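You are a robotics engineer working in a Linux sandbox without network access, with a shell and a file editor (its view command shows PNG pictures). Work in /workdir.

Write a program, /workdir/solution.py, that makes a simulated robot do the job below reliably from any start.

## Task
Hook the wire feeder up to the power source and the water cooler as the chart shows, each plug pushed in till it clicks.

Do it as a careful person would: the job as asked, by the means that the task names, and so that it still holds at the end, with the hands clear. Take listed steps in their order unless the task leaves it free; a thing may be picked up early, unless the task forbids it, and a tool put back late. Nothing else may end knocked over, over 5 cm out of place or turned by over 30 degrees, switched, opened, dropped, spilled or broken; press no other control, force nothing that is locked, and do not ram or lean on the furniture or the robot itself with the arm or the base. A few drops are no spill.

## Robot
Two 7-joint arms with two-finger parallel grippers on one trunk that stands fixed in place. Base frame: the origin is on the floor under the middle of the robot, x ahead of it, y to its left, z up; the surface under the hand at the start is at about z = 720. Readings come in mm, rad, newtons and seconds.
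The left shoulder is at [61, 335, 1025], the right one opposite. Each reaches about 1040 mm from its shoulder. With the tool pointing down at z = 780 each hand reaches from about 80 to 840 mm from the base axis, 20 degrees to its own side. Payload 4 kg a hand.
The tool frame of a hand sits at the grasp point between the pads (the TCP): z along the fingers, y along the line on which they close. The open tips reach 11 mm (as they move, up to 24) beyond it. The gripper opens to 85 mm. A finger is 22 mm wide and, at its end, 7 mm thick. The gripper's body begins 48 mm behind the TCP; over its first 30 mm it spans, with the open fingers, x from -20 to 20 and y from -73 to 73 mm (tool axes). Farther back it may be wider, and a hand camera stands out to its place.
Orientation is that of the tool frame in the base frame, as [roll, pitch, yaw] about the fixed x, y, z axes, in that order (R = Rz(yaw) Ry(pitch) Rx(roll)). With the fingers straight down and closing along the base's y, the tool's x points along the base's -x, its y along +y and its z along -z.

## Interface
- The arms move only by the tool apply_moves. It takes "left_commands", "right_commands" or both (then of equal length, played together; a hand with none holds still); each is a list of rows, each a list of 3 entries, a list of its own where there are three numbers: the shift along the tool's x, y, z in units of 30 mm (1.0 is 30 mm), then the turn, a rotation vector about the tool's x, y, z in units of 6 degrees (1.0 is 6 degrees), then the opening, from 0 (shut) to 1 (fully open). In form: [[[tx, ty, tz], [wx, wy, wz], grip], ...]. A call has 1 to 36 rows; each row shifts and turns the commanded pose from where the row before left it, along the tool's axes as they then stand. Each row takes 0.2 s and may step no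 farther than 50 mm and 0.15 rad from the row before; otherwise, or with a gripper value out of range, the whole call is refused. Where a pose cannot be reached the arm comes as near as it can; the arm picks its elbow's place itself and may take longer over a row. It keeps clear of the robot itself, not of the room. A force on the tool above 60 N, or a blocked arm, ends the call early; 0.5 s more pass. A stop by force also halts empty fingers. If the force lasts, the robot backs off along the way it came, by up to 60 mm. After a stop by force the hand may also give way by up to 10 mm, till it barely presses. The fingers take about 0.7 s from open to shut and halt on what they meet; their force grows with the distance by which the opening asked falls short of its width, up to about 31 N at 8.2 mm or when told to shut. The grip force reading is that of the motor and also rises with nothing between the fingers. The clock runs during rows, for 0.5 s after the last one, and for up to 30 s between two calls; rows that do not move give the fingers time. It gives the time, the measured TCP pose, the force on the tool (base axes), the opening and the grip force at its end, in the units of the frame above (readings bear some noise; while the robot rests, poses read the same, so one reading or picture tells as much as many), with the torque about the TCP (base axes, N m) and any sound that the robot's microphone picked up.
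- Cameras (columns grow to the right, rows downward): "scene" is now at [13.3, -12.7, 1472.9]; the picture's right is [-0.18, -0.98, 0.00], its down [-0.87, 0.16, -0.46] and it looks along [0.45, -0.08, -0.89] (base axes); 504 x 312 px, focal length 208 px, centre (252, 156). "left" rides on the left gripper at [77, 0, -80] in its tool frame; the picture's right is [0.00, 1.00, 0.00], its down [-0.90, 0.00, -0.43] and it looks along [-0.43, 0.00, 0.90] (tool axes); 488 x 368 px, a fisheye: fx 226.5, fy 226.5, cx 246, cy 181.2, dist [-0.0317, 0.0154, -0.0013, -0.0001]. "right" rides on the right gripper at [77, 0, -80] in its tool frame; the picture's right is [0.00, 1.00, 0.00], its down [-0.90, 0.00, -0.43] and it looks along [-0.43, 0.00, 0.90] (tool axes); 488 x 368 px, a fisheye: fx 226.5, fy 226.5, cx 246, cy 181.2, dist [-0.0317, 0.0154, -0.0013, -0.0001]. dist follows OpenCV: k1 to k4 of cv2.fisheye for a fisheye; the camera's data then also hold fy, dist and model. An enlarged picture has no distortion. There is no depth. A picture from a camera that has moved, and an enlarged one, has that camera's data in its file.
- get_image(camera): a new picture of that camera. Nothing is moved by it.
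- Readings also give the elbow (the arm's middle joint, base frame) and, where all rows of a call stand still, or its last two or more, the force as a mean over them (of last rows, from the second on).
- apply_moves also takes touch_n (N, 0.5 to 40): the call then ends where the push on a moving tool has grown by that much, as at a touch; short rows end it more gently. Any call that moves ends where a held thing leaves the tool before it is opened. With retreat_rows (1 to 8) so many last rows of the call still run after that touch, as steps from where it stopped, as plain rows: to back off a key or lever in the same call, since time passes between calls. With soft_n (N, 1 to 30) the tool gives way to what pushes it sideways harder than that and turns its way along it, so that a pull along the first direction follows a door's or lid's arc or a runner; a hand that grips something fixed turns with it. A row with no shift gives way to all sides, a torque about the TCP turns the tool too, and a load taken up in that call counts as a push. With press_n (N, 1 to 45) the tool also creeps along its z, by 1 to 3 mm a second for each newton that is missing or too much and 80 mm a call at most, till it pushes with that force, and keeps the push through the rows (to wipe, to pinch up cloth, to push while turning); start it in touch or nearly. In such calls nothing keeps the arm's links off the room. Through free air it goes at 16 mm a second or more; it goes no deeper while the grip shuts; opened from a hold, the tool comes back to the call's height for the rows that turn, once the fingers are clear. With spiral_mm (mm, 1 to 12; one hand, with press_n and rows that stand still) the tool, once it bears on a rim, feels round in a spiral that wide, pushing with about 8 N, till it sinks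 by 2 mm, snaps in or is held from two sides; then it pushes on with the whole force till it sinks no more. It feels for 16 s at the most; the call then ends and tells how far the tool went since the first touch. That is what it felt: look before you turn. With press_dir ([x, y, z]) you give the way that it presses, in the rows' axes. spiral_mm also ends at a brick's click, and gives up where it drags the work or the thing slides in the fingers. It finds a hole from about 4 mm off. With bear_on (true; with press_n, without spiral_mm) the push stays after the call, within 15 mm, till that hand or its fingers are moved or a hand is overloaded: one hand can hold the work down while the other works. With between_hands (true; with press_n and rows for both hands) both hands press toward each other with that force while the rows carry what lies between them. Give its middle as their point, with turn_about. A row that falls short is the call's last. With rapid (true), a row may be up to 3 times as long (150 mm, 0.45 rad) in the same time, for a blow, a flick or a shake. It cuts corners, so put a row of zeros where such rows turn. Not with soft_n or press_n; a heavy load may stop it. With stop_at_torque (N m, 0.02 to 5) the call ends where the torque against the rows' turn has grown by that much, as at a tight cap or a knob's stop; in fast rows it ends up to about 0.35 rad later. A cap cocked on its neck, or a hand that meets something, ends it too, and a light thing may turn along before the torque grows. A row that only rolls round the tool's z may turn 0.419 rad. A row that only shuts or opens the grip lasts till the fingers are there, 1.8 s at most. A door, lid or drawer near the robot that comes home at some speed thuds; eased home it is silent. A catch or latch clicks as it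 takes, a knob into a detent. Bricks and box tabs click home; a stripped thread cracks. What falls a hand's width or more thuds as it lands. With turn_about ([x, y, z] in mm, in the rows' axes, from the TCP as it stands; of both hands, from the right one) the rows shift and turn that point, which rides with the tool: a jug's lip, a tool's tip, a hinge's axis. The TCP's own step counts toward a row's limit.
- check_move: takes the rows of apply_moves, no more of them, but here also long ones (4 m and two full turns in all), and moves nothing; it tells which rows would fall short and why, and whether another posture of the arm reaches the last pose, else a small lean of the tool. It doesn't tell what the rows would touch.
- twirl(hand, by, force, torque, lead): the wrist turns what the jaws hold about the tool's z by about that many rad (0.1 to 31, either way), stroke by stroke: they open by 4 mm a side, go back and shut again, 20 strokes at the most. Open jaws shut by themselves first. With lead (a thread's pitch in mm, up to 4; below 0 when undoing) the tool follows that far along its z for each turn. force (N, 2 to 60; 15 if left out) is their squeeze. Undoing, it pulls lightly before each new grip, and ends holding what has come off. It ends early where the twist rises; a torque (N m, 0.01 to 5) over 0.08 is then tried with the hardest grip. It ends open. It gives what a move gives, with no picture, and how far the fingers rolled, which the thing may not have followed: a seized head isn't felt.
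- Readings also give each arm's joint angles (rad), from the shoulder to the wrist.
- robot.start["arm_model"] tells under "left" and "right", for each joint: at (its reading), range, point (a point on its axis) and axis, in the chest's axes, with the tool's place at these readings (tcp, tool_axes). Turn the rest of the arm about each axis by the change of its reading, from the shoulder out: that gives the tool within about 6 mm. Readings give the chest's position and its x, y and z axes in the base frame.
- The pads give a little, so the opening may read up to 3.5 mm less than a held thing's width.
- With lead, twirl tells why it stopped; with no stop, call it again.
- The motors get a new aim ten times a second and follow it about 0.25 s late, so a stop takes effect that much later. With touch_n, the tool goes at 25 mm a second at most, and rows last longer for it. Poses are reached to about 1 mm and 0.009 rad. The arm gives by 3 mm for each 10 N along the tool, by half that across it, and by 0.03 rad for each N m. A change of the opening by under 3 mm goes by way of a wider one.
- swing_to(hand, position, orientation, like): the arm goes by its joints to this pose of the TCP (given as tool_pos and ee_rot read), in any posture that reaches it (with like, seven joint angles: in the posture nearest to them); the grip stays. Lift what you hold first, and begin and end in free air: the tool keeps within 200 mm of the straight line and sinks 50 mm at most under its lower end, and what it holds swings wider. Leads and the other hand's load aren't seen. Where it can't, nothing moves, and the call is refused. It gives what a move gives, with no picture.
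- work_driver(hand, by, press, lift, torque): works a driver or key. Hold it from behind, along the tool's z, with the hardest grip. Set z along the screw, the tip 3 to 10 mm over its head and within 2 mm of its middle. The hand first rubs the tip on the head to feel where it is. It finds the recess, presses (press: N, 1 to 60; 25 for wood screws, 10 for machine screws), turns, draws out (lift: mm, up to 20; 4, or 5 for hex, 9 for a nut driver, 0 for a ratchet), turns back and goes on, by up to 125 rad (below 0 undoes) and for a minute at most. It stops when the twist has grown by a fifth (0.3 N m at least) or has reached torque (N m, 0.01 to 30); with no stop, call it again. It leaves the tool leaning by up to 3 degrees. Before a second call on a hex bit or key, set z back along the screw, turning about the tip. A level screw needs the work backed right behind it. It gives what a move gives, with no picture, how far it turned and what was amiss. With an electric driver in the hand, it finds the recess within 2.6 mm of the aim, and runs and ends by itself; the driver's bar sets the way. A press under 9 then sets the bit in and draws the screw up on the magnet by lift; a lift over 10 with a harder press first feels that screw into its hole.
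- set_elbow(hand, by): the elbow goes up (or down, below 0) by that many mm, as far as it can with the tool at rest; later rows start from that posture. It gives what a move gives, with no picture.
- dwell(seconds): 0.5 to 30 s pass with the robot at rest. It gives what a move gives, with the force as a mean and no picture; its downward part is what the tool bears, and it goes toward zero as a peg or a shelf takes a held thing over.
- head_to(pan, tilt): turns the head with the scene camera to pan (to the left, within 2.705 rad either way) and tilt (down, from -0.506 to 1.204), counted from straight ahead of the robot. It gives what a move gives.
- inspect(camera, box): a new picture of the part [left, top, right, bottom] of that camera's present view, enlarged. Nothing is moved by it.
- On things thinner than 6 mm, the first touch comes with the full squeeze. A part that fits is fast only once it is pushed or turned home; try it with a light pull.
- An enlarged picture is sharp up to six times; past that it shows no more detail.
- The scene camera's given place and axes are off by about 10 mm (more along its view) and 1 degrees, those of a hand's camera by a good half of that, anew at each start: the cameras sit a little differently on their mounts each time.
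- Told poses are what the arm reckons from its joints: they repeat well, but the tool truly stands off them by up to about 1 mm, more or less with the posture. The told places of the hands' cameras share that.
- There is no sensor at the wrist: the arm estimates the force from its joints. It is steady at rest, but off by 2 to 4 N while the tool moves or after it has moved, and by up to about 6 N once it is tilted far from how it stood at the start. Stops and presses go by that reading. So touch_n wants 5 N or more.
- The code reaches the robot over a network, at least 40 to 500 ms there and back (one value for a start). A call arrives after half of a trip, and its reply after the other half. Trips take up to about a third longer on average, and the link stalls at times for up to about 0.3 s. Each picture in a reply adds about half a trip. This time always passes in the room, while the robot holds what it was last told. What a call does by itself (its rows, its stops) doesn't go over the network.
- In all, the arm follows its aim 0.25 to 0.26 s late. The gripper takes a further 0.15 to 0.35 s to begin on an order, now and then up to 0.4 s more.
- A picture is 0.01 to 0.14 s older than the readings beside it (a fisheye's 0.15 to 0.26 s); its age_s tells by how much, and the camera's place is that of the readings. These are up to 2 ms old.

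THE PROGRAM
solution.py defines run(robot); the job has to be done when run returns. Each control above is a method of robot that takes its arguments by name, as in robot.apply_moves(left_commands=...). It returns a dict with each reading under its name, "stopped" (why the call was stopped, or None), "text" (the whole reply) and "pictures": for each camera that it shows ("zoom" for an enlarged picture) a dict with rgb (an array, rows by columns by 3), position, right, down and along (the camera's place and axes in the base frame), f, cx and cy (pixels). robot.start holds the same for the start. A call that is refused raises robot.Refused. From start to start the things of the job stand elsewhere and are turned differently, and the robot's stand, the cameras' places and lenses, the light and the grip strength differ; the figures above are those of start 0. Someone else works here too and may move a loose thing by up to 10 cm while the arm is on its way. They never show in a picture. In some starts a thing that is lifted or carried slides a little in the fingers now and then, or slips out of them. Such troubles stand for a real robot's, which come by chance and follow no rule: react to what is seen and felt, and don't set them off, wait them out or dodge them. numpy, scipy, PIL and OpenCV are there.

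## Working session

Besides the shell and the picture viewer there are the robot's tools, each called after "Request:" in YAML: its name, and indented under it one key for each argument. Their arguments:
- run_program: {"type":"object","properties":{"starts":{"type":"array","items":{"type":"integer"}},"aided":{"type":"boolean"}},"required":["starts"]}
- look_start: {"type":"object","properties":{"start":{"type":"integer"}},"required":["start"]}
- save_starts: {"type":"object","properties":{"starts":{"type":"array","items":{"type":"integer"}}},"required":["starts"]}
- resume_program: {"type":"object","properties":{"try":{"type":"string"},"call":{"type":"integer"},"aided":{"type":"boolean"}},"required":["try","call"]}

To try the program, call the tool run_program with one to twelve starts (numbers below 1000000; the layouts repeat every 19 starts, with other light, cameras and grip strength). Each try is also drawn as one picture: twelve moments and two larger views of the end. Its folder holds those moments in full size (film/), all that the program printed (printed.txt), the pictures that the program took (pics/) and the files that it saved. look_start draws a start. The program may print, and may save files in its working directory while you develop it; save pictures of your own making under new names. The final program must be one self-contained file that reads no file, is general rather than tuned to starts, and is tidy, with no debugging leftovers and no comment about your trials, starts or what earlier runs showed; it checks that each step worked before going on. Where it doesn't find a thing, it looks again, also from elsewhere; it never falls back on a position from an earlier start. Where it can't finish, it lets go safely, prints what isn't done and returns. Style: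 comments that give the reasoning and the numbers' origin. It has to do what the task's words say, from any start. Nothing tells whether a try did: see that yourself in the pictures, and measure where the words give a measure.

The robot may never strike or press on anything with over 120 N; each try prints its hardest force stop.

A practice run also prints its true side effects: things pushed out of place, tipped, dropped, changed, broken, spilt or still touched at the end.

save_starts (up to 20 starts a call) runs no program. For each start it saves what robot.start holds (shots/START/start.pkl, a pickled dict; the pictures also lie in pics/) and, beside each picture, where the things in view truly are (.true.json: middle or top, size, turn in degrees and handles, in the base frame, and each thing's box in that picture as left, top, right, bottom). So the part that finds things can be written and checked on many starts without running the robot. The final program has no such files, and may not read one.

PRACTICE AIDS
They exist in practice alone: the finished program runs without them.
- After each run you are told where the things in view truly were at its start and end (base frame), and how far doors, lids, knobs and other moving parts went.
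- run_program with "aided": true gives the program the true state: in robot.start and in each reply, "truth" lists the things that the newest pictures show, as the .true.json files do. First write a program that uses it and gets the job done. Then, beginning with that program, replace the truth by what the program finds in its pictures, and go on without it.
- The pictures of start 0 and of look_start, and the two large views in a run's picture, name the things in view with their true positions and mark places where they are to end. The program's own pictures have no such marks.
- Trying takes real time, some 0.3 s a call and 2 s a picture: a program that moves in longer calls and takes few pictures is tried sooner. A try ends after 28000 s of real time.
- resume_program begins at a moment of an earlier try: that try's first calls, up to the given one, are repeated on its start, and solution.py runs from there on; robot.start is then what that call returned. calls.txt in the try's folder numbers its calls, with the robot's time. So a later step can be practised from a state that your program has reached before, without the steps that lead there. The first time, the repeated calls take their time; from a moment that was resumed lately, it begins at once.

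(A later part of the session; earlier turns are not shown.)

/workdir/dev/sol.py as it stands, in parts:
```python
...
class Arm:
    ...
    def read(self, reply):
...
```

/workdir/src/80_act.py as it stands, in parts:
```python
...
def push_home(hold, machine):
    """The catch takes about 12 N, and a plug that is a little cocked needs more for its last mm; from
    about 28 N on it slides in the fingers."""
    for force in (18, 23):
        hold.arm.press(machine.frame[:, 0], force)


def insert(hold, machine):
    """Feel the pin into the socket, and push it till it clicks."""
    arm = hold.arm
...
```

```bash
cd /workdir && cat runs/027_start2013/calls.txt | sed -n '48,165p' | tr '\n' ';' ; echo; cat dev/build.py; cat src/05_dbg.py; cat dev/lg.sh
```

```text
48 89.4 s apply_moves;49 89.7 s get_image;50 92.6 s apply_moves;51 94.0 s apply_moves;52 94.3 s get_image;53 96.3 s apply_moves;54 96.6 s get_image;55 98.5 s apply_moves;56 98.8 s get_image;57 107.5 s apply_moves;58 107.9 s inspect;59 109.6 s apply_moves;60 114.3 s apply_moves;61 115.9 s apply_moves;62 119.9 s apply_moves;63 120.2 s inspect;64 122.3 s apply_moves;65 124.6 s apply_moves;66 128.2 s apply_moves;67 131.3 s apply_moves;68 134.5 s apply_moves;69 136.8 s apply_moves;70 138.7 s apply_moves;71 139.9 s apply_moves;72 140.9 s apply_moves;73 141.2 s inspect;74 144.2 s apply_moves;75 144.5 s get_image;76 146.6 s apply_moves;77 147.0 s get_image;78 149.7 s apply_moves;79 150.0 s get_image;80 159.4 s apply_moves;81 159.7 s inspect;82 161.4 s apply_moves;83 165.8 s apply_moves;84 167.2 s apply_moves;85 171.7 s apply_moves;86 172.0 s inspect;87 174.1 s apply_moves;88 176.8 s apply_moves;89 180.0 s apply_moves;90 183.2 s apply_moves;91 185.5 s apply_moves;92 187.5 s apply_moves;93 188.7 s apply_moves;94 189.7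 s apply_moves;95 193.3 s apply_moves;96 193.6 s get_image;97 196.5 s apply_moves;98 196.8 s get_image;99 198.7 s apply_moves;100 199.0 s get_image;101 207.4 s apply_moves;102 207.7 s inspect;103 210.4 s apply_moves;104 215.0 s apply_moves;105 216.7 s apply_moves;106 219.9 s apply_moves;107 223.2 s apply_moves;108 225.4 s apply_moves;109 227.6 s apply_moves;110 229.0 s apply_moves;111 230.0 s apply_moves;112 230.3 s inspect;113 233.2 s apply_moves;114 233.5 s get_image;115 235.5 s apply_moves;116 235.8 s get_image;117 237.8 s apply_moves;118 238.1 s get_image;119 244.8 s apply_moves;120 245.0 s inspect;121 246.8 s apply_moves;122 251.2 s apply_moves;123 252.9 s apply_moves;124 257.1 s apply_moves;125 257.5 s inspect;126 260.5 s apply_moves;127 263.1 s apply_moves;128 266.3 s apply_moves;129 269.5 s apply_moves;130 271.3 s apply_moves;131 273.4 s apply_moves;132 274.7 s apply_moves;133 276.4 s apply_moves;134 276.7 s inspect;135 278.8 s apply_moves;136 279.1 s get_image;137 281.1 s apply_moves;138 281.4 s get_image;139 283.4 s apply_moves;140 284.4 s apply_moves;141 284.7 s get_image;142 292.0 s apply_moves;143 292.2 s inspect;144 294.1 s apply_moves;145 298.7 s apply_moves;146 300.3 s apply_moves;147 306.0 s apply_moves;148 306.4 s inspect;149 308.6 s apply_moves;150 311.2 s apply_moves;151 314.4 s apply_moves;152 317.7 s apply_moves;153 319.5 s apply_moves;154 321.5 s apply_moves;155 323.4 s apply_moves;156 324.4 s apply_moves;157 324.7 s inspect;158 327.3 s apply_moves;159 329.3 s apply_moves;160 329.6 s get_image;161 331.6 s apply_moves;162 331.8 s get_image;163 334.0 s apply_moves;164 335.0 s apply_moves;165 335.3 s get_image;
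"""build.py [final] [extra files] : joins src/*.py into solution.py (and dev/sol.py for offline use)"""
import glob,sys,re
args=sys.argv[1:]; final='final' in args; extra=[a for a in args if a!='final']
fs=sorted(glob.glob('/workdir/src/[1-9]*.py'))
txt=''.join(open(f).read() for f in fs+extra)
if final:
    txt=''.join(l for l in txt.splitlines(True) if '#DBG' not in l).rstrip()+'\n'
else:
    txt=open('/workdir/src/05_dbg.py').read()+txt
    open('/workdir/dev/sol.py','w').write(txt)
open('/workdir/solution.py','w').write(txt)
compile(txt,'solution.py','exec')
import pickle as _pk, numpy as _np
_np.set_printoptions(precision=2, suppress=True, linewidth=220, legacy='1.25')
_LOG = []
_TRUTH = {}
_N = [0]
def dbg(*a):
    if not _LOG: _LOG.append(open('log.txt', 'w'))
    print(*[round(float(x), 2) if isinstance(x, float) else x for x in a], file=_LOG[0], flush=True)
def dbg_truth(reply):
    t = [x for x in (reply.get('truth') or []) if 'plug' in x['name']]
    if t: _TRUTH['plugs'] = t
def dbg_move(arm, r, options):
    dbg_truth(r)
    note = ' '.join(l for l in r['text'].split('\n') if l.startswith(('heard', 'the ')))
    dbg(f"      mv {r['time']:.0f}s", arm.side[0], arm.pos, _np.degrees(arm.angles(arm.frame)).round(1), 'F', arm.force, 'w', arm.width, options or '', (r['stopped'] or '')[:90], note[:150])
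def dbg_view(arm, view, r):
    import cv2 as c
    dbg_truth(r)
    _N[0] += 1
    view.num = _N[0]
    pic = dict(list(r['pictures'].values())[0])
    pic['png'] = c.imencode('.png', _np.asarray(pic.pop('rgb'))[:, :, ::-1])[1].tobytes()
    d = dict(pic=pic, truth=[x for x in (r.get('truth') or []) if 'plug' in x['name']], num=_N[0])
    if arm: d.update(side=arm.side, mount=arm.mount, pos=arm.pos, frame=arm.frame, width=arm.width, machines={k: (m.middle, m.yaw) for k, m in arm.machines.items()})
    with open('views.pkl', 'ab') as f: _pk.dump(d, f)
    dbg('      view', _N[0])
def dbg_err(p):
    T = [t for t in _TRUTH.get('plugs', []) if t['name'].startswith(p.colour)]
    if not T: return ''
    t = min(T, key=lambda t: _np.linalg.norm(t['centre'] - p.middle))
    return 'ERR ' + str(_np.r_[(p.middle - t['centre']) @ p.frame, (_np.degrees(p.yaw) - t['yaw'] - 90 + 180) % 360 - 180, _np.degrees(p.rise) - t['tilt'] + 90].round(1))
#!/bin/bash
# lg.sh RUN [from view] [to view] [width]
grep -v "   found" runs/$1/log.txt | awk -v a=${2:-0} -v b=${3:-9999} '/^      view/{v=$2;next} /^      mv/{next} v>=a&&v<=b{print v": "$0}' | grep -v "bench \|depth\|survey\|swung" | cut -c1-${4:-120}
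```

View /workdir/runs/027_start2013/film.png

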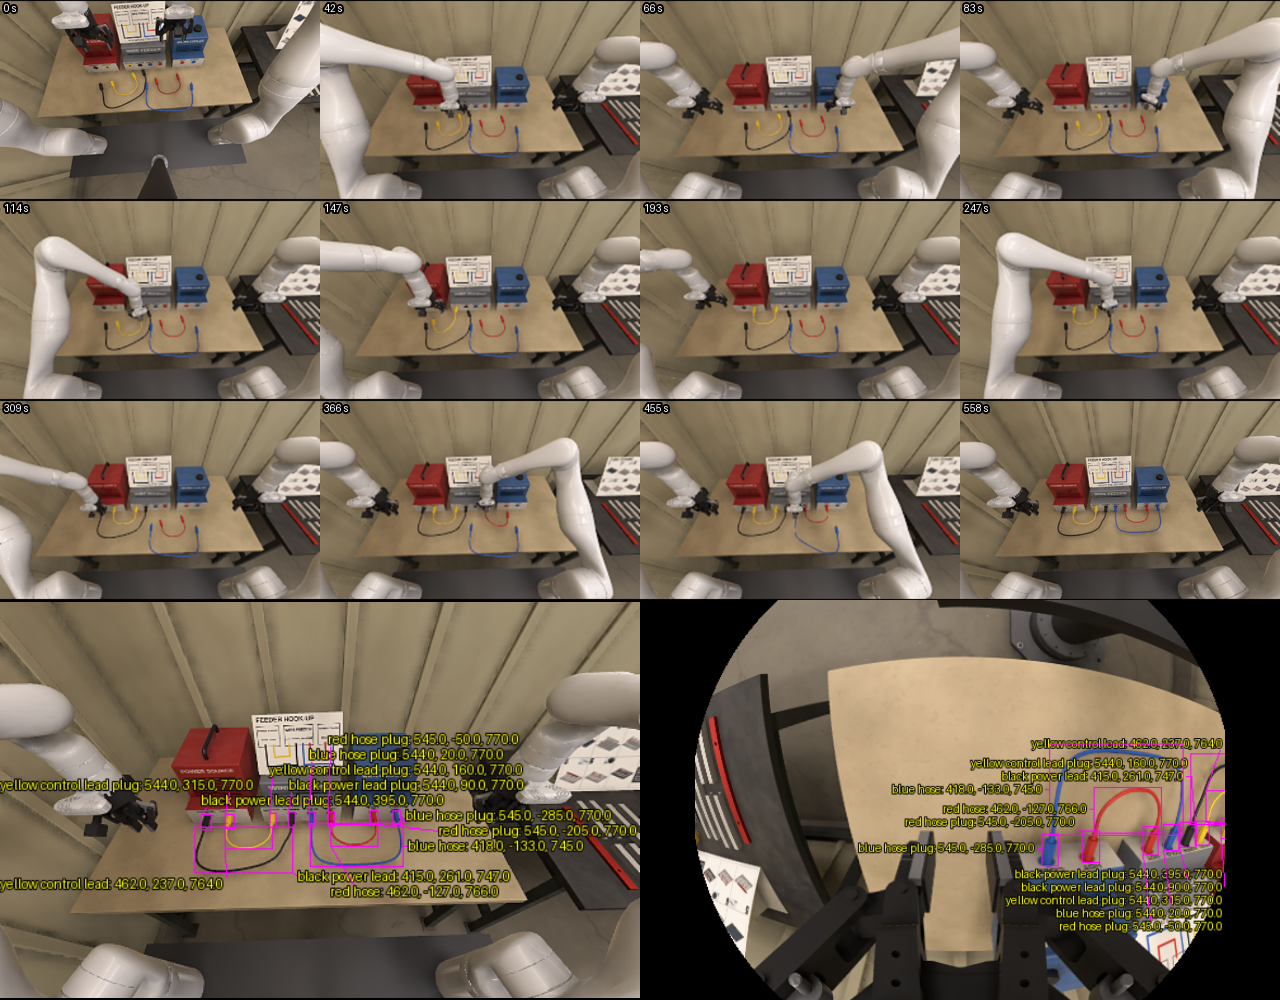

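```bash
cd /workdir && cp solution.py /workdir/final_cc86.py && python3 dev/build.py && md5sum solution.py final_cc86.py
```

```text
12d247d2f971cece8081770fb505ae69  solution.py
cc86d81c98ba817a253fecec6fe7f41d  final_cc86.py
```

Request:
run_program:
  starts: [2005,2013]
  aided: true

```text
start 2005: the program ran to its end; ended at 462 s after 258 calls; force stops 0; side effects: none; picture: runs/028_start2005/film.png
truly, at the start (base frame, mm): black power lead middle [300.0, 156.0, 725.0]; black power lead plug middle [467.0, 265.0, 731.0], turned -107.0 degrees; black power lead plug middle [380.0, -27.0, 731.0], turned -107.0 degrees; yellow control lead middle [405.0, 20.0, 724.0]; yellow control lead plug middle [438.0, 128.0, 730.0], turned -61.0 degrees; yellow control lead plug middle [514.0, -7.0, 730.0], turned -60.0 degrees; blue hose middle [311.0, -276.0, 724.0]; blue hose plug middle [463.0, -406.0, 729.0], turned -81.0 degrees; blue hose plug middle [415.0, -104.0, 729.0], turned -81.0 degrees; red hose middle [403.0, -274.0, 725.0]; red hose plug middle [511.0, -307.0, 729.0], turned -64.0 degrees; red hose plug middle [442.0, -168.0, 729.0], turned -64.0 degrees; hook-up chart middle [724.0, -19.0, 960.0], turned -87.0 degrees
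truly, at the end (base frame, mm): black power lead middle [417.0, 143.0, 748.0]; black power lead plug middle [544.0, 295.0, 770.0], turned -90.0 degrees; black power lead plug middle [544.0, -10.0, 770.0], turned -90.0 degrees; yellow control lead middle [462.0, 138.0, 764.0]; yellow control lead plug middle [544.0, 215.0, 770.0], turned -90.0 degrees; yellow control lead plug middle [544.0, 60.0, 770.0], turned -90.0 degrees; blue hose middle [418.0, -233.0, 745.0]; blue hose plug middle [545.0, -385.0, 770.0], turned -90.0 degrees; blue hose plug middle [545.0, -80.0, 770.0], turned -90.0 degrees; red hose middle [462.0, -227.0, 765.0]; red hose plug middle [545.0, -305.0, 770.0], turned -90.0 degrees; red hose plug middle [545.0, -150.0, 770.0], turned -90.0 degrees
All eight plugs are clicked in.

start 2013: the program ran to its end; ended at 536 s after 268 calls; force stops 0; side effects: none; picture: runs/028_start2013/film.png
truly, at the start (base frame, mm): black power lead middle [353.0, 196.0, 725.0]; black power lead plug middle [437.0, 362.0, 731.0], turned -72.0 degrees; black power lead plug middle [530.0, 72.0, 731.0], turned -73.0 degrees; yellow control lead middle [403.0, 183.0, 724.0]; yellow control lead plug middle [451.0, 285.0, 730.0], turned -69.0 degrees; yellow control lead plug middle [508.0, 141.0, 730.0], turned -69.0 degrees; blue hose middle [277.0, -89.0, 723.0]; blue hose plug middle [393.0, -252.0, 729.0], turned -95.0 degrees; blue hose plug middle [419.0, 52.0, 729.0], turned -95.0 degrees; red hose middle [383.0, -105.0, 725.0]; red hose plug middle [477.0, -168.0, 729.0], turned -80.0 degrees; red hose plug middle [451.0, -15.0, 729.0], turned -81.0 degrees; hook-up chart middle [739.0, 54.0, 960.0], turned -88.0 degrees
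truly, at the end (base frame, mm): black power lead middle [415.0, 261.0, 747.0]; black power lead plug middle [544.0, 395.0, 770.0], turned -90.0 degrees; black power lead plug middle [544.0, 90.0, 770.0], turned -90.0 degrees; yellow control lead middle [462.0, 237.0, 764.0]; yellow control lead plug middle [544.0, 315.0, 770.0], turned -90.0 degrees; yellow control lead plug middle [544.0, 160.0, 770.0], turned -90.0 degrees; blue hose middle [418.0, -133.0, 745.0]; blue hose plug middle [545.0, -285.0, 770.0], turned -90.0 degrees; blue hose plug middle [544.0, 20.0, 770.0], turned -90.0 degrees; red hose middle [462.0, -127.0, 766.0]; red hose plug middle [545.0, -205.0, 770.0], turned -90.0 degrees; red hose plug middle [544.0, -50.0, 770.0], turned -90.0 degrees
Setback: the right hand was stopped on its way: it fell short.
All eight plugs are clicked in.
```

```bash
cd /workdir && cp final_cc86.py solution.py && n=$(grep -n -i "fell short\|TROUBLE" runs/028_start2013/log.txt | head -1 | cut -d: -f1); echo $n; sed -n "$((n-14)),$((n+4))p" runs/028_start2013/log.txt | cut -c1-260
```

```text
346
   way out [-0.  0.  0.]
      mv 398s r [503.9  18.5 786.3] [-0.2  5.8  0. ] F [-1.8  0.8  0.3] w 18.3 {'touch_n': 12}  
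      view 62
   held blue 0.91 [ 0.01 -1.41  0.15] -0.05 ERR [-1.4 -1.9  0.1 -0.4  0. ]
      mv 401s r [523.5  20.5 785.6] [ 0.2  5.8 -0. ] F [-1.   1.  -0.5] w 18.3   
      mv 403s r [528.2  20.2 786.5] [ 0.1  5.6 -0.1] F [-1.4 -0.6  0.4] w 18.3 {'touch_n': 7} stopped in row 7 (right hand): the force on the tool changed by as much as was asked; the  
   depth 0.24
      mv 408s r [542.3  19.8 788.1] [ 0.1  3.4 -0.7] F [-3.7  0.2  0.7] w 18.3 {'press_n': 18, 'press_dir': [-0.9951993539653089, -0.002080234141609012, 0.09784640255496108], 'spiral_mm': 5} stopped in row 12 (right hand): it sank and bears again, or is held f
      mv 411s r [542.8  20.  788.1] [ 0.3  2.3 -1.1] F [-18.6  -3.9   6.2] w 18.3 {'press_n': 18, 'press_dir': [-0.9982547778763627, -0.002493294421077186, 0.05900154175903173]}  
      mv 414s r [543.5  20.1 787.6] [ 0.4  1.9 -1.2] F [-22.8  -4.2   5.3] w 18.3 {'press_n': 23, 'press_dir': [-0.9991806780007159, -0.005451399613941942, 0.04010305415150484]}  
   depth 14.35 True
      mv 416s r [543.4  20.  787.6] [ 0.3  2.  -1.2] F [-2.6  1.4  1.2] w 27.3   
      mv 418s r [553.   20.1 850.3] [ 0.3  3.3 -0.7] F [-2.3  1.6 -0.7] w 27.6   
      mv 420s r [551.   17.1 850.6] [-0.2  1.1  0.6] F [-0.7  1.3  0.4] w 27.3   
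TROUBLE the right hand was stopped on its way: it fell short
      mv 420s r [551.   17.1 850.4] [-0.2  1.   0.6] F [-0.8  0.7 -0.2] w 27.3   
      mv 423s r [414.  -47.5 919.1] [ 0.   0.4 -0.2] F [-2.1  2.1  0.2] w 85.2   
      view 63
      mv 426s r [ 454.2 -187.2  909.4] [ 0.1  0.1 -0.1] F [-1.5  2.2  1.4] w 85.2   
```

```bash
cd /workdir && for r in 028_start2005 028_start2013; do echo $r; grep -A5 "'press_n': 23" runs/$r/log.txt | grep " mv " | cut -c1-150; done | head -90; grep -h -o "heard.*" runs/028_*/log.txt | cut -c1-60 | sort | uniq -c
```

```text
028_start2005
      mv 120s l [536.   60.5 786.8] [-0.3  2.3  1.4] F [-24.1   4.3   5.9] w 20.3 {'press_n': 23, 'press_dir': [-0.998672879461106, 0.0061864290443451
      mv 122s l [536.   60.5 786.9] [-0.3  2.3  1.4] F [0.3 0.3 0.9] w 29.2   
      mv 124s l [544.9  59.8 850.9] [-0.2  3.6  0.9] F [ 0.  -2.4  1.7] w 29.2   
      mv 125s l [550.5  62.2 850.6] [ 0.1  1.4 -0.5] F [-0.2 -0.7  2.1] w 29.2   
      mv 126s l [538.7  61.3 850.1] [0.1 0.2 0.1] F [ 0.8 -2.   0.2] w 29.2   
      mv 163s l [543.8 215.9 785.6] [-0.9  2.2  0.6] F [-23.3   0.2   7.7] w 21.6 {'press_n': 23, 'press_dir': [-0.998798249968047, 0.0189952922948993
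      mv 165s l [544.6 216.  784.7] [-0.8  2.2  0.6] F [ 0.7 -1.3 -0.6] w 30.8   
      mv 167s l [552.8 215.9 852. ] [-0.8  3.5  0.6] F [ 0.8 -0.3  0.5] w 30.8   
      mv 168s l [549.2 215.8 852.1] [-0.3  1.5 -0.4] F [1.3 0.3 0.4] w 30.8   
      mv 169s l [537.7 216.2 849.7] [ 0.2 -0.   0.1] F [ 0.6 -0.1 -0.4] w 30.8   
      mv 211s l [543.3  -9.1 786.1] [-0.1  2.5  1.1] F [-22.8   6.    6. ] w 22.3 {'press_n': 23, 'press_dir': [-0.9985400363688399, 0.001312836169403
      mv 213s l [543.4  -9.1 786.2] [-0.1  2.5  1.1] F [ 1.3 -0.9  0.8] w 31.1   
      mv 215s l [554.  -10.3 849.8] [0.  4.  0.6] F [ 0.9  0.9 -1.7] w 31.1   
      mv 216s l [539.2  -8.6 850.4] [-0.1 -0.1 -0.3] F [ 0.9 -1.1  0.7] w 31.1   
      mv 254s l [535.7 296.2 784.6] [-0.4  2.4 -0.1] F [-23.1  -0.1   8.2] w 22.0 {'press_n': 23, 'press_dir': [-0.9987144009319038, 0.008553509344245
      mv 255s l [535.7 296.2 784.6] [-0.3  2.5 -0.1] F [-0.8  0.1  1.7] w 30.8   
      mv 257s l [543.7 296.4 851.3] [-0.3  3.5 -0.1] F [ 0.6 -0.7 -1. ] w 30.8   
      mv 258s l [549.4 295.3 850.6] [-0.3  0.8 -0.1] F [ 1.1 -0.8  1.6] w 30.8   
      mv 259s l [537.8 296.9 850.6] [ 0.3  0.4 -0.1] F [1.9 0.4 0.7] w 30.8   
      mv 298s r [ 543.3 -149.6  787.5] [-0.1  4.4 -0. ] F [-23.8  -3.1   6.3] w 18.4 {'press_n': 23, 'press_dir': [-0.9964663692618803, 0.003463129678
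      mv 300s r [ 543.3 -149.7  787.6] [-0.1  4.4 -0. ] F [ 0.1 -1.3 -0.1] w 27.2   
      mv 302s r [ 550.2 -151.1  851. ] [-0.1  5.9 -0. ] F [ 1.2 -1.1 -0.7] w 27.2   
      mv 303s r [ 549.8 -148.4  850.5] [-0.1  1.5  0.5] F [ 1.8 -2.8  1.2] w 27.2   
      mv 304s r [ 538.4 -147.2  850. ] [ 0.3  0.2 -0.3] F [ 2.3 -3.  -0.2] w 27.2   
      mv 338s r [ 542.6 -305.1  787.1] [ 0.7  4.9 -0.2] F [-22.9  -1.    9.1] w 19.6 {'press_n': 23, 'press_dir': [-0.9951541753508166, -0.00963143072
      mv 340s r [ 542.6 -305.   787.2] [ 0.6  4.9 -0.2] F [ 0.8 -2.2  0.4] w 29.2   
      mv 342s r [ 548.  -305.7  849.7] [ 0.5  6.3 -0.2] F [ 2.5 -1.5 -1.2] w 29.2   
      mv 343s r [ 549.5 -303.5  849.9] [ 0.5  1.5 -0.1] F [ 1.6 -0.9  0. ] w 29.2   
      mv 343s r [ 537.7 -302.5  849. ] [ 0.  -0.  -0.1] F [ 0.9 -2.1  0.6] w 29.2   
      mv 384s r [543.9 -79.5 787.4] [ 0.1  2.4 -0.9] F [-21.7  -5.2   6.9] w 18.4 {'press_n': 23, 'press_dir': [-0.9986954878916414, 0.003625051315828
      mv 386s r [544.  -79.5 787.5] [ 0.1  2.5 -0.9] F [ 0.8 -0.7  1.2] w 27.2   
      mv 388s r [553.2 -79.2 850.1] [-0.4  3.7 -0.5] F [ 0.4 -2.2  0. ] w 27.2   
      mv 389s r [550.  -77.1 850.8] [0.1 1.4 0.5] F [ 2.7 -1.2  0.7] w 27.2   
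      mv 390s r [538.6 -77.9 849.1] [ 0.1 -0.1 -0. ] F [ 3.3 -0.7  0.7] w 27.2   
      mv 428s r [ 541.3 -385.   787. ] [0.3 1.7 0.2] F [-22.1  -0.6   7.3] w 18.4 {'press_n': 23, 'press_dir': [-0.9991985105001095, -0.00193107700709
      mv 430s r [ 541.2 -385.   787. ] [0.2 1.7 0.2] F [ 1.5 -1.3  1. ] w 27.2   
      mv 432s r [ 551.  -385.8  851.9] [0.2 3.3 0.1] F [ 2.1 -1.5 -2.1] w 27.2   
      mv 433s r [ 549.8 -382.4  850.8] [0.2 1.7 0.2] F [ 0.9 -1.5 -0.2] w 27.2   
      mv 434s r [ 538.7 -382.4  849.9] [ 0.2 -0.1 -0.4] F [ 2.9 -0.7  0.7] w 27.2   
028_start2013
      mv 130s l [543.  160.2 786.7] [-0.3  4.3  0.4] F [-24.2   1.5   7.4] w 20.5 {'press_n': 23, 'press_dir': [-0.996446486231964, 0.0071396318840351
      mv 132s l [543.  160.2 786.8] [-0.3  4.3  0.4] F [-1.2 -0.7  1.8] w 29.1   
      mv 134s l [549.2 160.2 850.9] [-0.2  5.8 -0.1] F [ 1.2 -0.6  0.5] w 29.1   
      mv 135s l [549.1 159.8 851.2] [ 0.1  1.5 -0.6] F [ 1.3 -1.7  2. ] w 29.1   
      mv 136s l [539.2 160.6 849.5] [0.1 0.2 0.2] F [ 2.2 -0.7  2. ] w 29.1   
      mv 177s l [544.8 315.3 786.3] [-0.1  3.9  0.2] F [-23.   -2.5   6.4] w 21.7 {'press_n': 23, 'press_dir': [-0.9970369569376529, -0.00039887645148
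      mv 179s l [544.8 315.3 786.4] [-0.1  4.   0.2] F [ 0.6 -0.9  0.4] w 31.3   
      mv 181s l [551.3 315.9 850.7] [-0.1  5.2  0.2] F [-1.3  0.   1. ] w 31.3   
      mv 182s l [550.1 315.  850.6] [-0.   1.2  0.2] F [ 0.4 -0.7  1.5] w 31.3   
      mv 183s l [538.7 314.7 850.4] [ 0.5  0.2 -0.2] F [-0.1 -0.1  1.3] w 31.3   
      mv 222s l [538.5  90.2 785.7] [-0.3  4.5  0.3] F [-22.4   2.5   5.8] w 22.0 {'press_n': 23, 'press_dir': [-0.9962031393417479, 0.004955118199532
      mv 224s l [538.5  90.3 785.8] [-0.2  4.5  0.3] F [0.2 0.1 1.1] w 31.3   
      mv 226s l [545.3  90.9 850.2] [-0.2  5.8  0.3] F [ 1.  -0.1  0. ] w 31.3   
      mv 227s l [550.6  90.3 849.8] [ 0.2  1.4 -0.6] F [0.8 0.3 0.7] w 31.3   
      mv 228s l [539.5  90.3 850.5] [ 0.3 -0.2  0.4] F [-0.6  0.   0.5] w 31.3   
      mv 272s l [544.1 395.3 785.5] [-0.1  0.7  0.1] F [-22.5  -1.5   7.9] w 22.0 {'press_n': 23, 'press_dir': [-0.9997308225615648, 0.003026154098471
      mv 275s l [544.1 395.3 785.6] [0.  0.7 0.1] F [ 0.6 -1.1  1.6] w 30.7   
      mv 277s l [554.5 395.4 850.7] [0.  2.2 0.1] F [0.3 0.2 0.8] w 30.7   
      mv 278s l [550.  394.8 850.3] [-0.   1.7  0.1] F [0.3 0.5 1.2] w 30.7   
      mv 279s l [538.4 393.9 850.5] [ 0.  -0.1 -0.4] F [0.4 0.6 1.8] w 30.7   
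      mv 320s r [543.1 -49.9 787.3] [-0.4  4.3 -0.4] F [-22.6  -1.9   6.2] w 18.3 {'press_n': 23, 'press_dir': [-0.9967894980179401, 0.004916665274548
      mv 321s r [543.1 -50.  787.3] [-0.3  4.2 -0.4] F [-0.6  0.  -1. ] w 27.3   
      mv 323s r [549.8 -51.5 850.5] [-0.6  6.   0.1] F [0.3 0.7 0.3] w 27.3   
      mv 325s r [549.3 -53.6 850.4] [-0.5  1.5  0.7] F [-1.2  0.1  0.4] w 27.3   
      mv 326s r [538.5 -52.1 850.2] [ 0.3  0.3 -0.3] F [-0.4  2.  -1.7] w 27.3   
      mv 363s r [ 543.4 -205.3  787.4] [ 0.6  5.  -0.4] F [-22.6   0.7   6.7] w 20.1 {'press_n': 23, 'press_dir': [-0.9953385061727931, -0.01016836082
      mv 365s r [ 543.5 -205.3  787.5] [ 0.5  5.  -0.4] F [-3.3  1.5 -0.6] w 29.1   
      mv 367s r [ 548.3 -206.5  850.8] [ 0.5  6.1 -0.5] F [-1.   0.8  0.2] w 29.1   
      mv 368s r [ 549.1 -208.2  849.8] [-0.1  1.1  0.1] F [-1.1 -0.3  1.5] w 29.1   
      mv 369s r [ 538.8 -206.9  849.7] [-0.1  0.2 -0. ] F [-0.5  1.6 -1. ] w 29.1   
      mv 414s r [543.5  20.1 787.6] [ 0.4  1.9 -1.2] F [-22.8  -4.2   5.3] w 18.3 {'press_n': 23, 'press_dir': [-0.9991806780007159, -0.00545139961394
      mv 416s r [543.4  20.  787.6] [ 0.3  2.  -1.2] F [-2.6  1.4  1.2] w 27.3   
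      mv 418s r [553.   20.1 850.3] [ 0.3  3.3 -0.7] F [-2.3  1.6 -0.7] w 27.6   
      mv 420s r [551.   17.1 850.6] [-0.2  1.1  0.6] F [-0.7  1.3  0.4] w 27.3   
      mv 451s r [540.7  19.5 784.8] [ 0.2  5.2 -0.5] F [-22.4  -1.6   7.4] w 18.3 {'press_n': 23, 'press_dir': [-0.9953866070431229, -0.00360405118159
      mv 453s r [540.7  19.5 784.7] [ 0.2  5.2 -0.4] F [-1.3  1.8  0.7] w 27.3   
      mv 455s r [546.9  19.1 850.3] [0.2 6.3 0.1] F [-1.1  0.6 -0.7] w 27.3   
      mv 456s r [538.2  18.8 850.1] [-0.2 -0.3  0.1] F [-0.7 -0.2  1. ] w 27.3   
      mv 498s r [ 540.  -285.3  788.4] [ 0.3  4.8 -0.3] F [-23.1   0.4   7.2] w 18.3 {'press_n': 23, 'press_dir': [-0.9958461516757415, -0.00519643102
      mv 500s r [ 540.  -285.3  788.5] [ 0.2  4.8 -0.3] F [-1.8  0.9 -1.1] w 27.3   
      mv 502s r [ 543.9 -286.   850.3] [0.1 6.1 0.2] F [-1.   0.8  0.5] w 27.6   
      mv 503s r [ 548.4 -287.4  849.7] [0.3 1.3 0.3] F [-0.7  1.   1.9] w 27.3   
      mv 504s r [ 538.  -286.9  850.1] [-0.2 -0.   0.2] F [ 0.2  1.8 -0.8] w 27.6   
     16 heard: snap
```

```bash
cd /workdir && grep -n " 4[01][0-9]\.[0-9] s" runs/028_start2013/calls.txt; cat > solution.py <<'EOF'
import numpy as np
from scipy.spatial.transform import Rotation
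np.set_printoptions(precision=2, suppress=True, linewidth=200)
def show(tag, r):
    R = Rotation.from_euler('xyz', r['right_ee_rot']).as_matrix()
    a = np.degrees(Rotation.from_matrix(R @ np.diag([-1., 1, -1])).as_euler('ZYX')) * [1, -1, 1]
    print(tag, np.array(r['right_tool_pos']), a, 'F', np.array(r['right_force']), r['right_gripper_width'], r['stopped'])
def run(robot):
    print(robot.start['text'])
    show('start', robot.start)
    g = 27.3 / 85
    r = robot.apply_moves(right_commands=[[[0, 0, 0], [0, 0, 0], g]]); show('open', r)
    print(r['text'])
    r = robot.apply_moves(right_commands=[[[0, 0, 0], [0, 0, 0], g]] * 3); show('zero', r)
    for k in range(6):
        r = robot.apply_moves(right_commands=[[[0, 0, -0.2], [0, 0, 0], g]]); show('up 6', r)
EOF
```

```text
200:200 400.9 s apply_moves
201:201 403.2 s apply_moves
202:202 407.8 s apply_moves
203:203 411.0 s apply_moves
204:204 414.2 s apply_moves
205:205 416.3 s apply_moves
206:206 418.3 s apply_moves
207:207 419.5 s apply_moves
```

Request:
resume_program:
  try: "028_start2013"
  call: 204

```text
start 2013: the program ran to its end; ended at 425 s after 8 calls; force stops 0; side effects: none; picture: runs/029_start2013/film.png
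truly, at the start (base frame, mm): black power lead middle [353.0, 196.0, 725.0]; black power lead plug middle [437.0, 362.0, 731.0], turned -72.0 degrees; black power lead plug middle [530.0, 72.0, 731.0], turned -73.0 degrees; yellow control lead middle [403.0, 183.0, 724.0]; yellow control lead plug middle [451.0, 285.0, 730.0], turned -69.0 degrees; yellow control lead plug middle [508.0, 141.0, 730.0], turned -69.0 degrees; blue hose middle [277.0, -89.0, 723.0]; blue hose plug middle [393.0, -252.0, 729.0], turned -95.0 degrees; blue hose plug middle [419.0, 52.0, 729.0], turned -95.0 degrees; red hose middle [383.0, -105.0, 725.0]; red hose plug middle [477.0, -168.0, 729.0], turned -80.0 degrees; red hose plug middle [451.0, -15.0, 729.0], turned -81.0 degrees; hook-up chart middle [739.0, 54.0, 960.0], turned -88.0 degrees
truly, at the end (base frame, mm): black power lead middle [415.0, 261.0, 747.0]; black power lead plug middle [544.0, 395.0, 770.0], turned -90.0 degrees; black power lead plug middle [544.0, 90.0, 770.0], turned -90.0 degrees; yellow control lead middle [462.0, 237.0, 764.0]; yellow control lead plug middle [544.0, 315.0, 770.0], turned -90.0 degrees; yellow control lead plug middle [544.0, 160.0, 770.0], turned -90.0 degrees; blue hose middle [344.0, -93.0, 736.0]; blue hose plug middle [393.0, -255.0, 729.0], turned -99.0 degrees; blue hose plug middle [544.0, 20.0, 770.0], turned -90.0 degrees; red hose middle [462.0, -127.0, 766.0]; red hose plug middle [545.0, -205.0, 770.0], turned -90.0 degrees; red hose plug middle [544.0, -50.0, 770.0], turned -90.0 degrees; hook-up chart middle [739.0, 54.0, 960.0], turned -88.0 degrees
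time: 414.2
left_tool_pos: [380.5, 429.8, 991.0]
left_ee_rot: [-3.138, -0.006, 3.141]
left_force: [0.6, 0.0, 0.5]
left_mean force: [0.52, -0.02, 0.37]
left_ft_torque: [-0.08, 0.03, 0.05]
left_gripper_width: 30.7
left_finger_force: 0.0
left_joint angles: [-1.211, 0.314, -1.145, 1.876, -2.833, -1.155, -0.042]
left_elbow: [95.1, 450.0, 1426.9]
right_tool_pos: [543.4, 20.3, 787.6]
right_ee_rot: [-3.121, 0.033, -3.134]
right_force: [-22.8, -4.2, 5.3]
right_mean force: [-22.56, -4.56, 5.75]
right_ft_torque: [-0.26, -0.18, -0.16]
right_gripper_width: 18.3
right_finger_force: 29.4
right_joint angles: [0.316, 1.049, -0.71, 1.243, -2.405, -1.094, -1.101]
right_elbow: [407.0, -224.0, 1238.0]
right joints allow a turn about the tool's z of: [2.269, -4.363]
chest position: [-0.5, 0.1, 1024.8]
chest axes: [[1.0, 0.0, 0.0006], [0.0, 1.0, 0.0001], [-0.0006, -0.0001, 1.0]]
head pan, tilt: [0.002, 0.899]
start [543.4  20.3 787.6] [ 0.44  1.89 -1.18] F [-22.8  -4.2   5.3] 18.3 None
open [543.3  20.2 787.6] [ 0.32  2.01 -1.18] F [-1.5  1.7  0.9] 27.3 None
time: 416.8
left_tool_pos: [381.0, 429.9, 990.8]
left_ee_rot: [-3.138, -0.006, 3.141]
left_force: [-0.1, 0.1, 0.6]
left_mean force: [-0.02, -0.08, 0.55]
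left_ft_torque: [-0.09, -0.03, 0.06]
left_gripper_width: 30.7
left_finger_force: 0.0
left_joint angles: [-1.211, 0.314, -1.145, 1.876, -2.833, -1.155, -0.042]
left_elbow: [95.1, 450.0, 1426.9]
right_tool_pos: [543.3, 20.2, 787.6]
right_ee_rot: [-3.121, 0.035, -3.136]
right_force: [-1.5, 1.7, 0.9]
right_mean force: [-2.36, 1.21, 0.76]
right_ft_torque: [-0.16, -0.31, 0.06]
right_gripper_width: 27.3
right_finger_force: 0.1
right_joint angles: [0.316, 1.047, -0.71, 1.246, -2.405, -1.093, -1.103]
right_elbow: [406.9, -224.1, 1239.0]
right joints allow a turn about the tool's z of: [2.269, -4.363]
chest position: [0.0, 0.2, 1024.8]
chest axes: [[1.0, 0.0, 0.0], [0.0, 1.0, 0.0], [0.0, 0.0, 1.0]]
head pan, tilt: [0.002, 0.899]
zero [543.3  20.2 787.6] [ 0.32  2.01 -1.18] F [-1.7  1.9  1.6] 27.3 None
up 6 [552.7  20.4 792.5] [ 0.38  2.52 -0.72] F [-6.6  0.  -2. ] 27.3 None
up 6 [552.7  20.2 797.2] [ 0.21  2.35 -0.72] F [-6.1  0.3 -3.1] 27.3 None
up 6 [552.7  20.  803.5] [ 0.21  2.35 -0.72] F [-5.4  1.2 -4.6] 27.3 None
up 6 [552.8  19.8 808.8] [ 0.21  2.35 -0.72] F [-5.   0.7 -4.2] 27.3 None
up 6 [552.6  19.9 816.7] [ 0.09  2.86 -0.78] F [-5.9  1.  -2.5] 27.3 None
up 6 [552.7  19.7 821.5] [ 0.09  2.69 -0.66] F [-4.5 -1.4 -0.9] 27.3 None
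```

```bash
cd /workdir && cat > solution.py <<'EOF'
import numpy as np
from scipy.spatial.transform import Rotation
np.set_printoptions(precision=2, suppress=True, linewidth=200)
def show(tag, r):
    R = Rotation.from_euler('xyz', r['right_ee_rot']).as_matrix()
    a = np.degrees(Rotation.from_matrix(R @ np.diag([-1., 1, -1])).as_euler('ZYX')) * [1, -1, 1]
    print(tag, np.array(r['right_tool_pos']), a, 'F', np.array(r['right_force']), r['right_gripper_width'], r['stopped'])
    return R
def run(robot):
    R = show('start', robot.start)
    g = 27.3 / 85
    r = robot.apply_moves(right_commands=[[[0, 0, 0], [0, 0, 0], 0]] * 12, press_n=3, press_dir=R[0].tolist()); show('ease', r)
    r = robot.apply_moves(right_commands=[[[0, 0, 0], [0, 0, 0], g]]); show('open', r)
    for k in range(4):
        r = robot.apply_moves(right_commands=[[[0, 0, -0.2], [0, 0, 0], g]]); show('up 6', r)
    r = robot.apply_moves(right_commands=[[[0, 0, -0.4], [0, 0, 0], g]] * 3); show('up 36', r)
EOF
```

```text
(no output)
```

Request:
resume_program:
  try: "028_start2013"
  call: 204

```text
start 2013: the program ran to its end; ended at 424 s after 7 calls; force stops 0; side effects: none; picture: runs/030_start2013/film.png
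truly, at the start (base frame, mm): black power lead middle [353.0, 196.0, 725.0]; black power lead plug middle [437.0, 362.0, 731.0], turned -72.0 degrees; black power lead plug middle [530.0, 72.0, 731.0], turned -73.0 degrees; yellow control lead middle [403.0, 183.0, 724.0]; yellow control lead plug middle [451.0, 285.0, 730.0], turned -69.0 degrees; yellow control lead plug middle [508.0, 141.0, 730.0], turned -69.0 degrees; blue hose middle [277.0, -89.0, 723.0]; blue hose plug middle [393.0, -252.0, 729.0], turned -95.0 degrees; blue hose plug middle [419.0, 52.0, 729.0], turned -95.0 degrees; red hose middle [383.0, -105.0, 725.0]; red hose plug middle [477.0, -168.0, 729.0], turned -80.0 degrees; red hose plug middle [451.0, -15.0, 729.0], turned -81.0 degrees; hook-up chart middle [739.0, 54.0, 960.0], turned -88.0 degrees
truly, at the end (base frame, mm): black power lead middle [415.0, 261.0, 747.0]; black power lead plug middle [544.0, 395.0, 770.0], turned -90.0 degrees; black power lead plug middle [544.0, 90.0, 770.0], turned -90.0 degrees; yellow control lead middle [462.0, 237.0, 764.0]; yellow control lead plug middle [544.0, 315.0, 770.0], turned -90.0 degrees; yellow control lead plug middle [544.0, 160.0, 770.0], turned -90.0 degrees; blue hose middle [344.0, -93.0, 735.0]; blue hose plug middle [393.0, -255.0, 729.0], turned -99.0 degrees; blue hose plug middle [544.0, 20.0, 770.0], turned -90.0 degrees; red hose middle [462.0, -127.0, 766.0]; red hose plug middle [545.0, -205.0, 770.0], turned -90.0 degrees; red hose plug middle [544.0, -50.0, 770.0], turned -90.0 degrees; hook-up chart middle [739.0, 54.0, 960.0], turned -88.0 degrees
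start [543.4  20.3 787.6] [ 0.44  1.89 -1.18] F [-22.8  -4.2   5.3] 18.3 None
ease [543.   20.1 787.1] [ 0.21  2.92 -0.72] F [-4.1  2.  -1.5] 18.3 None
open [543.7  20.2 788. ] [ 0.21  3.21 -0.72] F [-0.2  1.9 -0.9] 27.3 None
up 6 [543.4  20.  794.2] [ 0.21  3.27 -0.61] F [-0.8  0.4 -0.5] 27.3 None
up 6 [542.8  20.7 799.9] [ 0.21  3.21 -0.61] F [0.  0.  1.4] 27.6 None
up 6 [543.   20.2 806.2] [ 0.09  3.21 -0.61] F [-0.5  0.3 -0.7] 27.3 None
up 6 [542.5  20.  811.8] [ 0.09  3.21 -0.72] F [-2.1  0.8 -0.7] 27.3 None
up 36 [539.8  20.7 848.2] [ 0.21  3.21 -0.61] F [ 0.7  0.2 -0.9] 27.3 None
```

```bash
cd /workdir && python3 - <<'EOF'
import glob
for f in glob.glob('src/*.py'):
    t = open(f).read()
    old = '''    about 28 N on it slides in the fingers."""
    for force in (18, 23):
'''
    new = '''    about 28 N on it slides in the fingers.

    The push is then eased off.  The commanded pose stands about 0.5 mm ahead for each newton, and
    the opened fingers would otherwise follow it against the panel.
    """
    for force in (18, 23, 3):
'''
    if old in t:
        open(f, 'w').write(t.replace(old, new)); print('patched', f)
EOF
grep -n -A14 "^def push_home" src/*.py; grep -n -A3 "def play" src/*.py; python3 dev/build.py
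```

```text
patched src/80_act.py
src/80_act.py:138:def push_home(hold, machine):
src/80_act.py-139-    """The catch takes about 12 N, and a plug that is a little cocked needs more for its last mm; from
src/80_act.py-140-    about 28 N on it slides in the fingers.
src/80_act.py-141-
src/80_act.py-142-    The push is then eased off.  The commanded pose stands about 0.5 mm ahead for each newton, and
src/80_act.py-143-    the opened fingers would otherwise follow it against the panel.
src/80_act.py-144-    """
src/80_act.py-145-    for force in (18, 23, 3):
src/80_act.py-146-        hold.arm.press(machine.frame[:, 0], force)
src/80_act.py-147-
src/80_act.py-148-
src/80_act.py-149-def insert(hold, machine):
src/80_act.py-150-    """Feel the pin into the socket, and push it till it clicks."""
src/80_act.py-151-    arm = hold.arm
src/80_act.py-152-    for _ in range(3):
src/50_arm.py:72:    def play(self, rows, **options):
src/50_arm.py-73-        reply = self.read(self.robot.apply_moves(**{self.side + '_commands': rows}, **options))
src/50_arm.py-74-        dbg_move(self, reply, options)  #DBG
src/50_arm.py-75-        return reply
```

Request:
run_program:
  starts: [2005,2013,2017,26]
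  aided: true

```text
start 2005: the program ran to its end; ended at 492 s after 261 calls; force stops 0; side effects: none; picture: runs/031_start2005/film.png
truly, at the start (base frame, mm): black power lead middle [300.0, 156.0, 725.0]; black power lead plug middle [467.0, 265.0, 731.0], turned -107.0 degrees; black power lead plug middle [380.0, -27.0, 731.0], turned -107.0 degrees; yellow control lead middle [405.0, 20.0, 724.0]; yellow control lead plug middle [438.0, 128.0, 730.0], turned -61.0 degrees; yellow control lead plug middle [514.0, -7.0, 730.0], turned -60.0 degrees; blue hose middle [311.0, -276.0, 724.0]; blue hose plug middle [463.0, -406.0, 729.0], turned -81.0 degrees; blue hose plug middle [415.0, -104.0, 729.0], turned -81.0 degrees; red hose middle [403.0, -274.0, 725.0]; red hose plug middle [511.0, -307.0, 729.0], turned -64.0 degrees; red hose plug middle [442.0, -168.0, 729.0], turned -64.0 degrees; hook-up chart middle [724.0, -19.0, 960.0], turned -87.0 degrees
truly, at the end (base frame, mm): black power lead middle [417.0, 142.0, 745.0]; black power lead plug middle [544.0, 295.0, 770.0], turned -90.0 degrees; black power lead plug middle [544.0, -10.0, 769.0], turned -90.0 degrees; yellow control lead middle [462.0, 137.0, 762.0]; yellow control lead plug middle [544.0, 215.0, 770.0], turned -90.0 degrees; yellow control lead plug middle [544.0, 60.0, 770.0], turned -90.0 degrees; blue hose middle [418.0, -233.0, 743.0]; blue hose plug middle [545.0, -385.0, 770.0], turned -90.0 degrees; blue hose plug middle [544.0, -80.0, 770.0], turned -90.0 degrees; red hose middle [463.0, -227.0, 763.0]; red hose plug middle [545.0, -305.0, 770.0], turned -90.0 degrees; red hose plug middle [545.0, -150.0, 770.0], turned -90.0 degrees
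All eight plugs are clicked in.

start 2013: the program ran to its end; ended at 522 s after 255 calls; force stops 0; side effects: none; picture: runs/031_start2013/film.png
truly, at the start (base frame, mm): black power lead middle [353.0, 196.0, 725.0]; black power lead plug middle [437.0, 362.0, 731.0], turned -72.0 degrees; black power lead plug middle [530.0, 72.0, 731.0], turned -73.0 degrees; yellow control lead middle [403.0, 183.0, 724.0]; yellow control lead plug middle [451.0, 285.0, 730.0], turned -69.0 degrees; yellow control lead plug middle [508.0, 141.0, 730.0], turned -69.0 degrees; blue hose middle [277.0, -89.0, 723.0]; blue hose plug middle [393.0, -252.0, 729.0], turned -95.0 degrees; blue hose plug middle [419.0, 52.0, 729.0], turned -95.0 degrees; red hose middle [383.0, -105.0, 725.0]; red hose plug middle [477.0, -168.0, 729.0], turned -80.0 degrees; red hose plug middle [451.0, -15.0, 729.0], turned -81.0 degrees; hook-up chart middle [739.0, 54.0, 960.0], turned -88.0 degrees
truly, at the end (base frame, mm): black power lead middle [416.0, 261.0, 745.0]; black power lead plug middle [544.0, 395.0, 769.0], turned -90.0 degrees; black power lead plug middle [544.0, 90.0, 770.0], turned -90.0 degrees; yellow control lead middle [462.0, 237.0, 762.0]; yellow control lead plug middle [544.0, 315.0, 770.0], turned -91.0 degrees; yellow control lead plug middle [544.0, 160.0, 770.0], turned -90.0 degrees; blue hose middle [418.0, -132.0, 743.0]; blue hose plug middle [545.0, -285.0, 770.0], turned -90.0 degrees; blue hose plug middle [544.0, 20.0, 770.0], turned -90.0 degrees; red hose middle [462.0, -127.0, 763.0]; red hose plug middle [544.0, -205.0, 769.0], turned -90.0 degrees; red hose plug middle [544.0, -50.0, 770.0], turned -90.0 degrees
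All eight plugs are clicked in.

start 2017: the program ran to its end; ended at 482 s after 252 calls; force stops 0; side effects: none; picture: runs/031_start2017/film.png
truly, at the start (base frame, mm): black power lead middle [522.0, 203.0, 727.0]; black power lead plug middle [657.0, 348.0, 731.0], turned -93.0 degrees; black power lead plug middle [647.0, 44.0, 731.0], turned -93.0 degrees; yellow control lead middle [518.0, 153.0, 724.0]; yellow control lead plug middle [558.0, 256.0, 730.0], turned -65.0 degrees; yellow control lead plug middle [625.0, 127.0, 730.0], turned -59.0 degrees; blue hose middle [492.0, -111.0, 724.0]; blue hose plug middle [553.0, -302.0, 729.0], turned -113.0 degrees; blue hose plug middle [670.0, -20.0, 729.0], turned -113.0 degrees; red hose middle [480.0, -135.0, 725.0]; red hose plug middle [552.0, -222.0, 729.0], turned -97.0 degrees; red hose plug middle [571.0, -68.0, 729.0], turned -97.0 degrees; hook-up chart middle [865.0, 24.0, 960.0], turned -90.0 degrees
truly, at the end (base frame, mm): black power lead middle [567.0, 193.0, 745.0]; black power lead plug middle [694.0, 345.0, 769.0], turned -90.0 degrees; black power lead plug middle [694.0, 40.0, 769.0], turned -90.0 degrees; yellow control lead middle [612.0, 187.0, 760.0]; yellow control lead plug middle [694.0, 265.0, 770.0], turned -90.0 degrees; yellow control lead plug middle [694.0, 110.0, 769.0], turned -90.0 degrees; blue hose middle [567.0, -183.0, 743.0]; blue hose plug middle [694.0, -335.0, 769.0], turned -90.0 degrees; blue hose plug middle [694.0, -30.0, 769.0], turned -90.0 degrees; red hose middle [613.0, -177.0, 763.0]; red hose plug middle [694.0, -255.0, 769.0], turned -90.0 degrees; red hose plug middle [694.0, -99.0, 770.0], turned -90.0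 degrees
All eight plugs are clicked in.

start 26: the program ran to its end; ended at 521 s after 269 calls; force stops 0; side effects: none; picture: runs/031_start26/film.png
truly, at the start (base frame, mm): black power lead middle [440.0, 181.0, 725.0]; black power lead plug middle [579.0, 325.0, 731.0], turned -93.0 degrees; black power lead plug middle [561.0, 21.0, 731.0], turned -93.0 degrees; yellow control lead middle [541.0, 86.0, 724.0]; yellow control lead plug middle [587.0, 184.0, 730.0], turned -65.0 degrees; yellow control lead plug middle [651.0, 43.0, 730.0], turned -65.0 degrees; blue hose middle [469.0, -130.0, 724.0]; blue hose plug middle [542.0, -310.0, 729.0], turned -106.0 degrees; blue hose plug middle [645.0, -29.0, 729.0], turned -108.0 degrees; red hose middle [613.0, -128.0, 725.0]; red hose plug middle [578.0, -229.0, 729.0], turned -155.0 degrees; red hose plug middle [701.0, -186.0, 729.0], turned -170.0 degrees
truly, at the end (base frame, mm): black power lead middle [567.0, 192.0, 745.0]; black power lead plug middle [694.0, 345.0, 769.0], turned -90.0 degrees; black power lead plug middle [694.0, 40.0, 769.0], turned -89.0 degrees; yellow control lead middle [612.0, 195.0, 762.0]; yellow control lead plug middle [694.0, 265.0, 770.0], turned -90.0 degrees; yellow control lead plug middle [694.0, 110.0, 769.0], turned -90.0 degrees; blue hose middle [568.0, -182.0, 741.0]; blue hose plug middle [694.0, -335.0, 769.0], turned -90.0 degrees; blue hose plug middle [694.0, -30.0, 769.0], turned -90.0 degrees; red hose middle [613.0, -177.0, 761.0]; red hose plug middle [694.0, -255.0, 769.0], turned -90.0 degrees; red hose plug middle [694.0, -99.0, 769.0], turned -91.0 degrees
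All eight plugs are clicked in.
```

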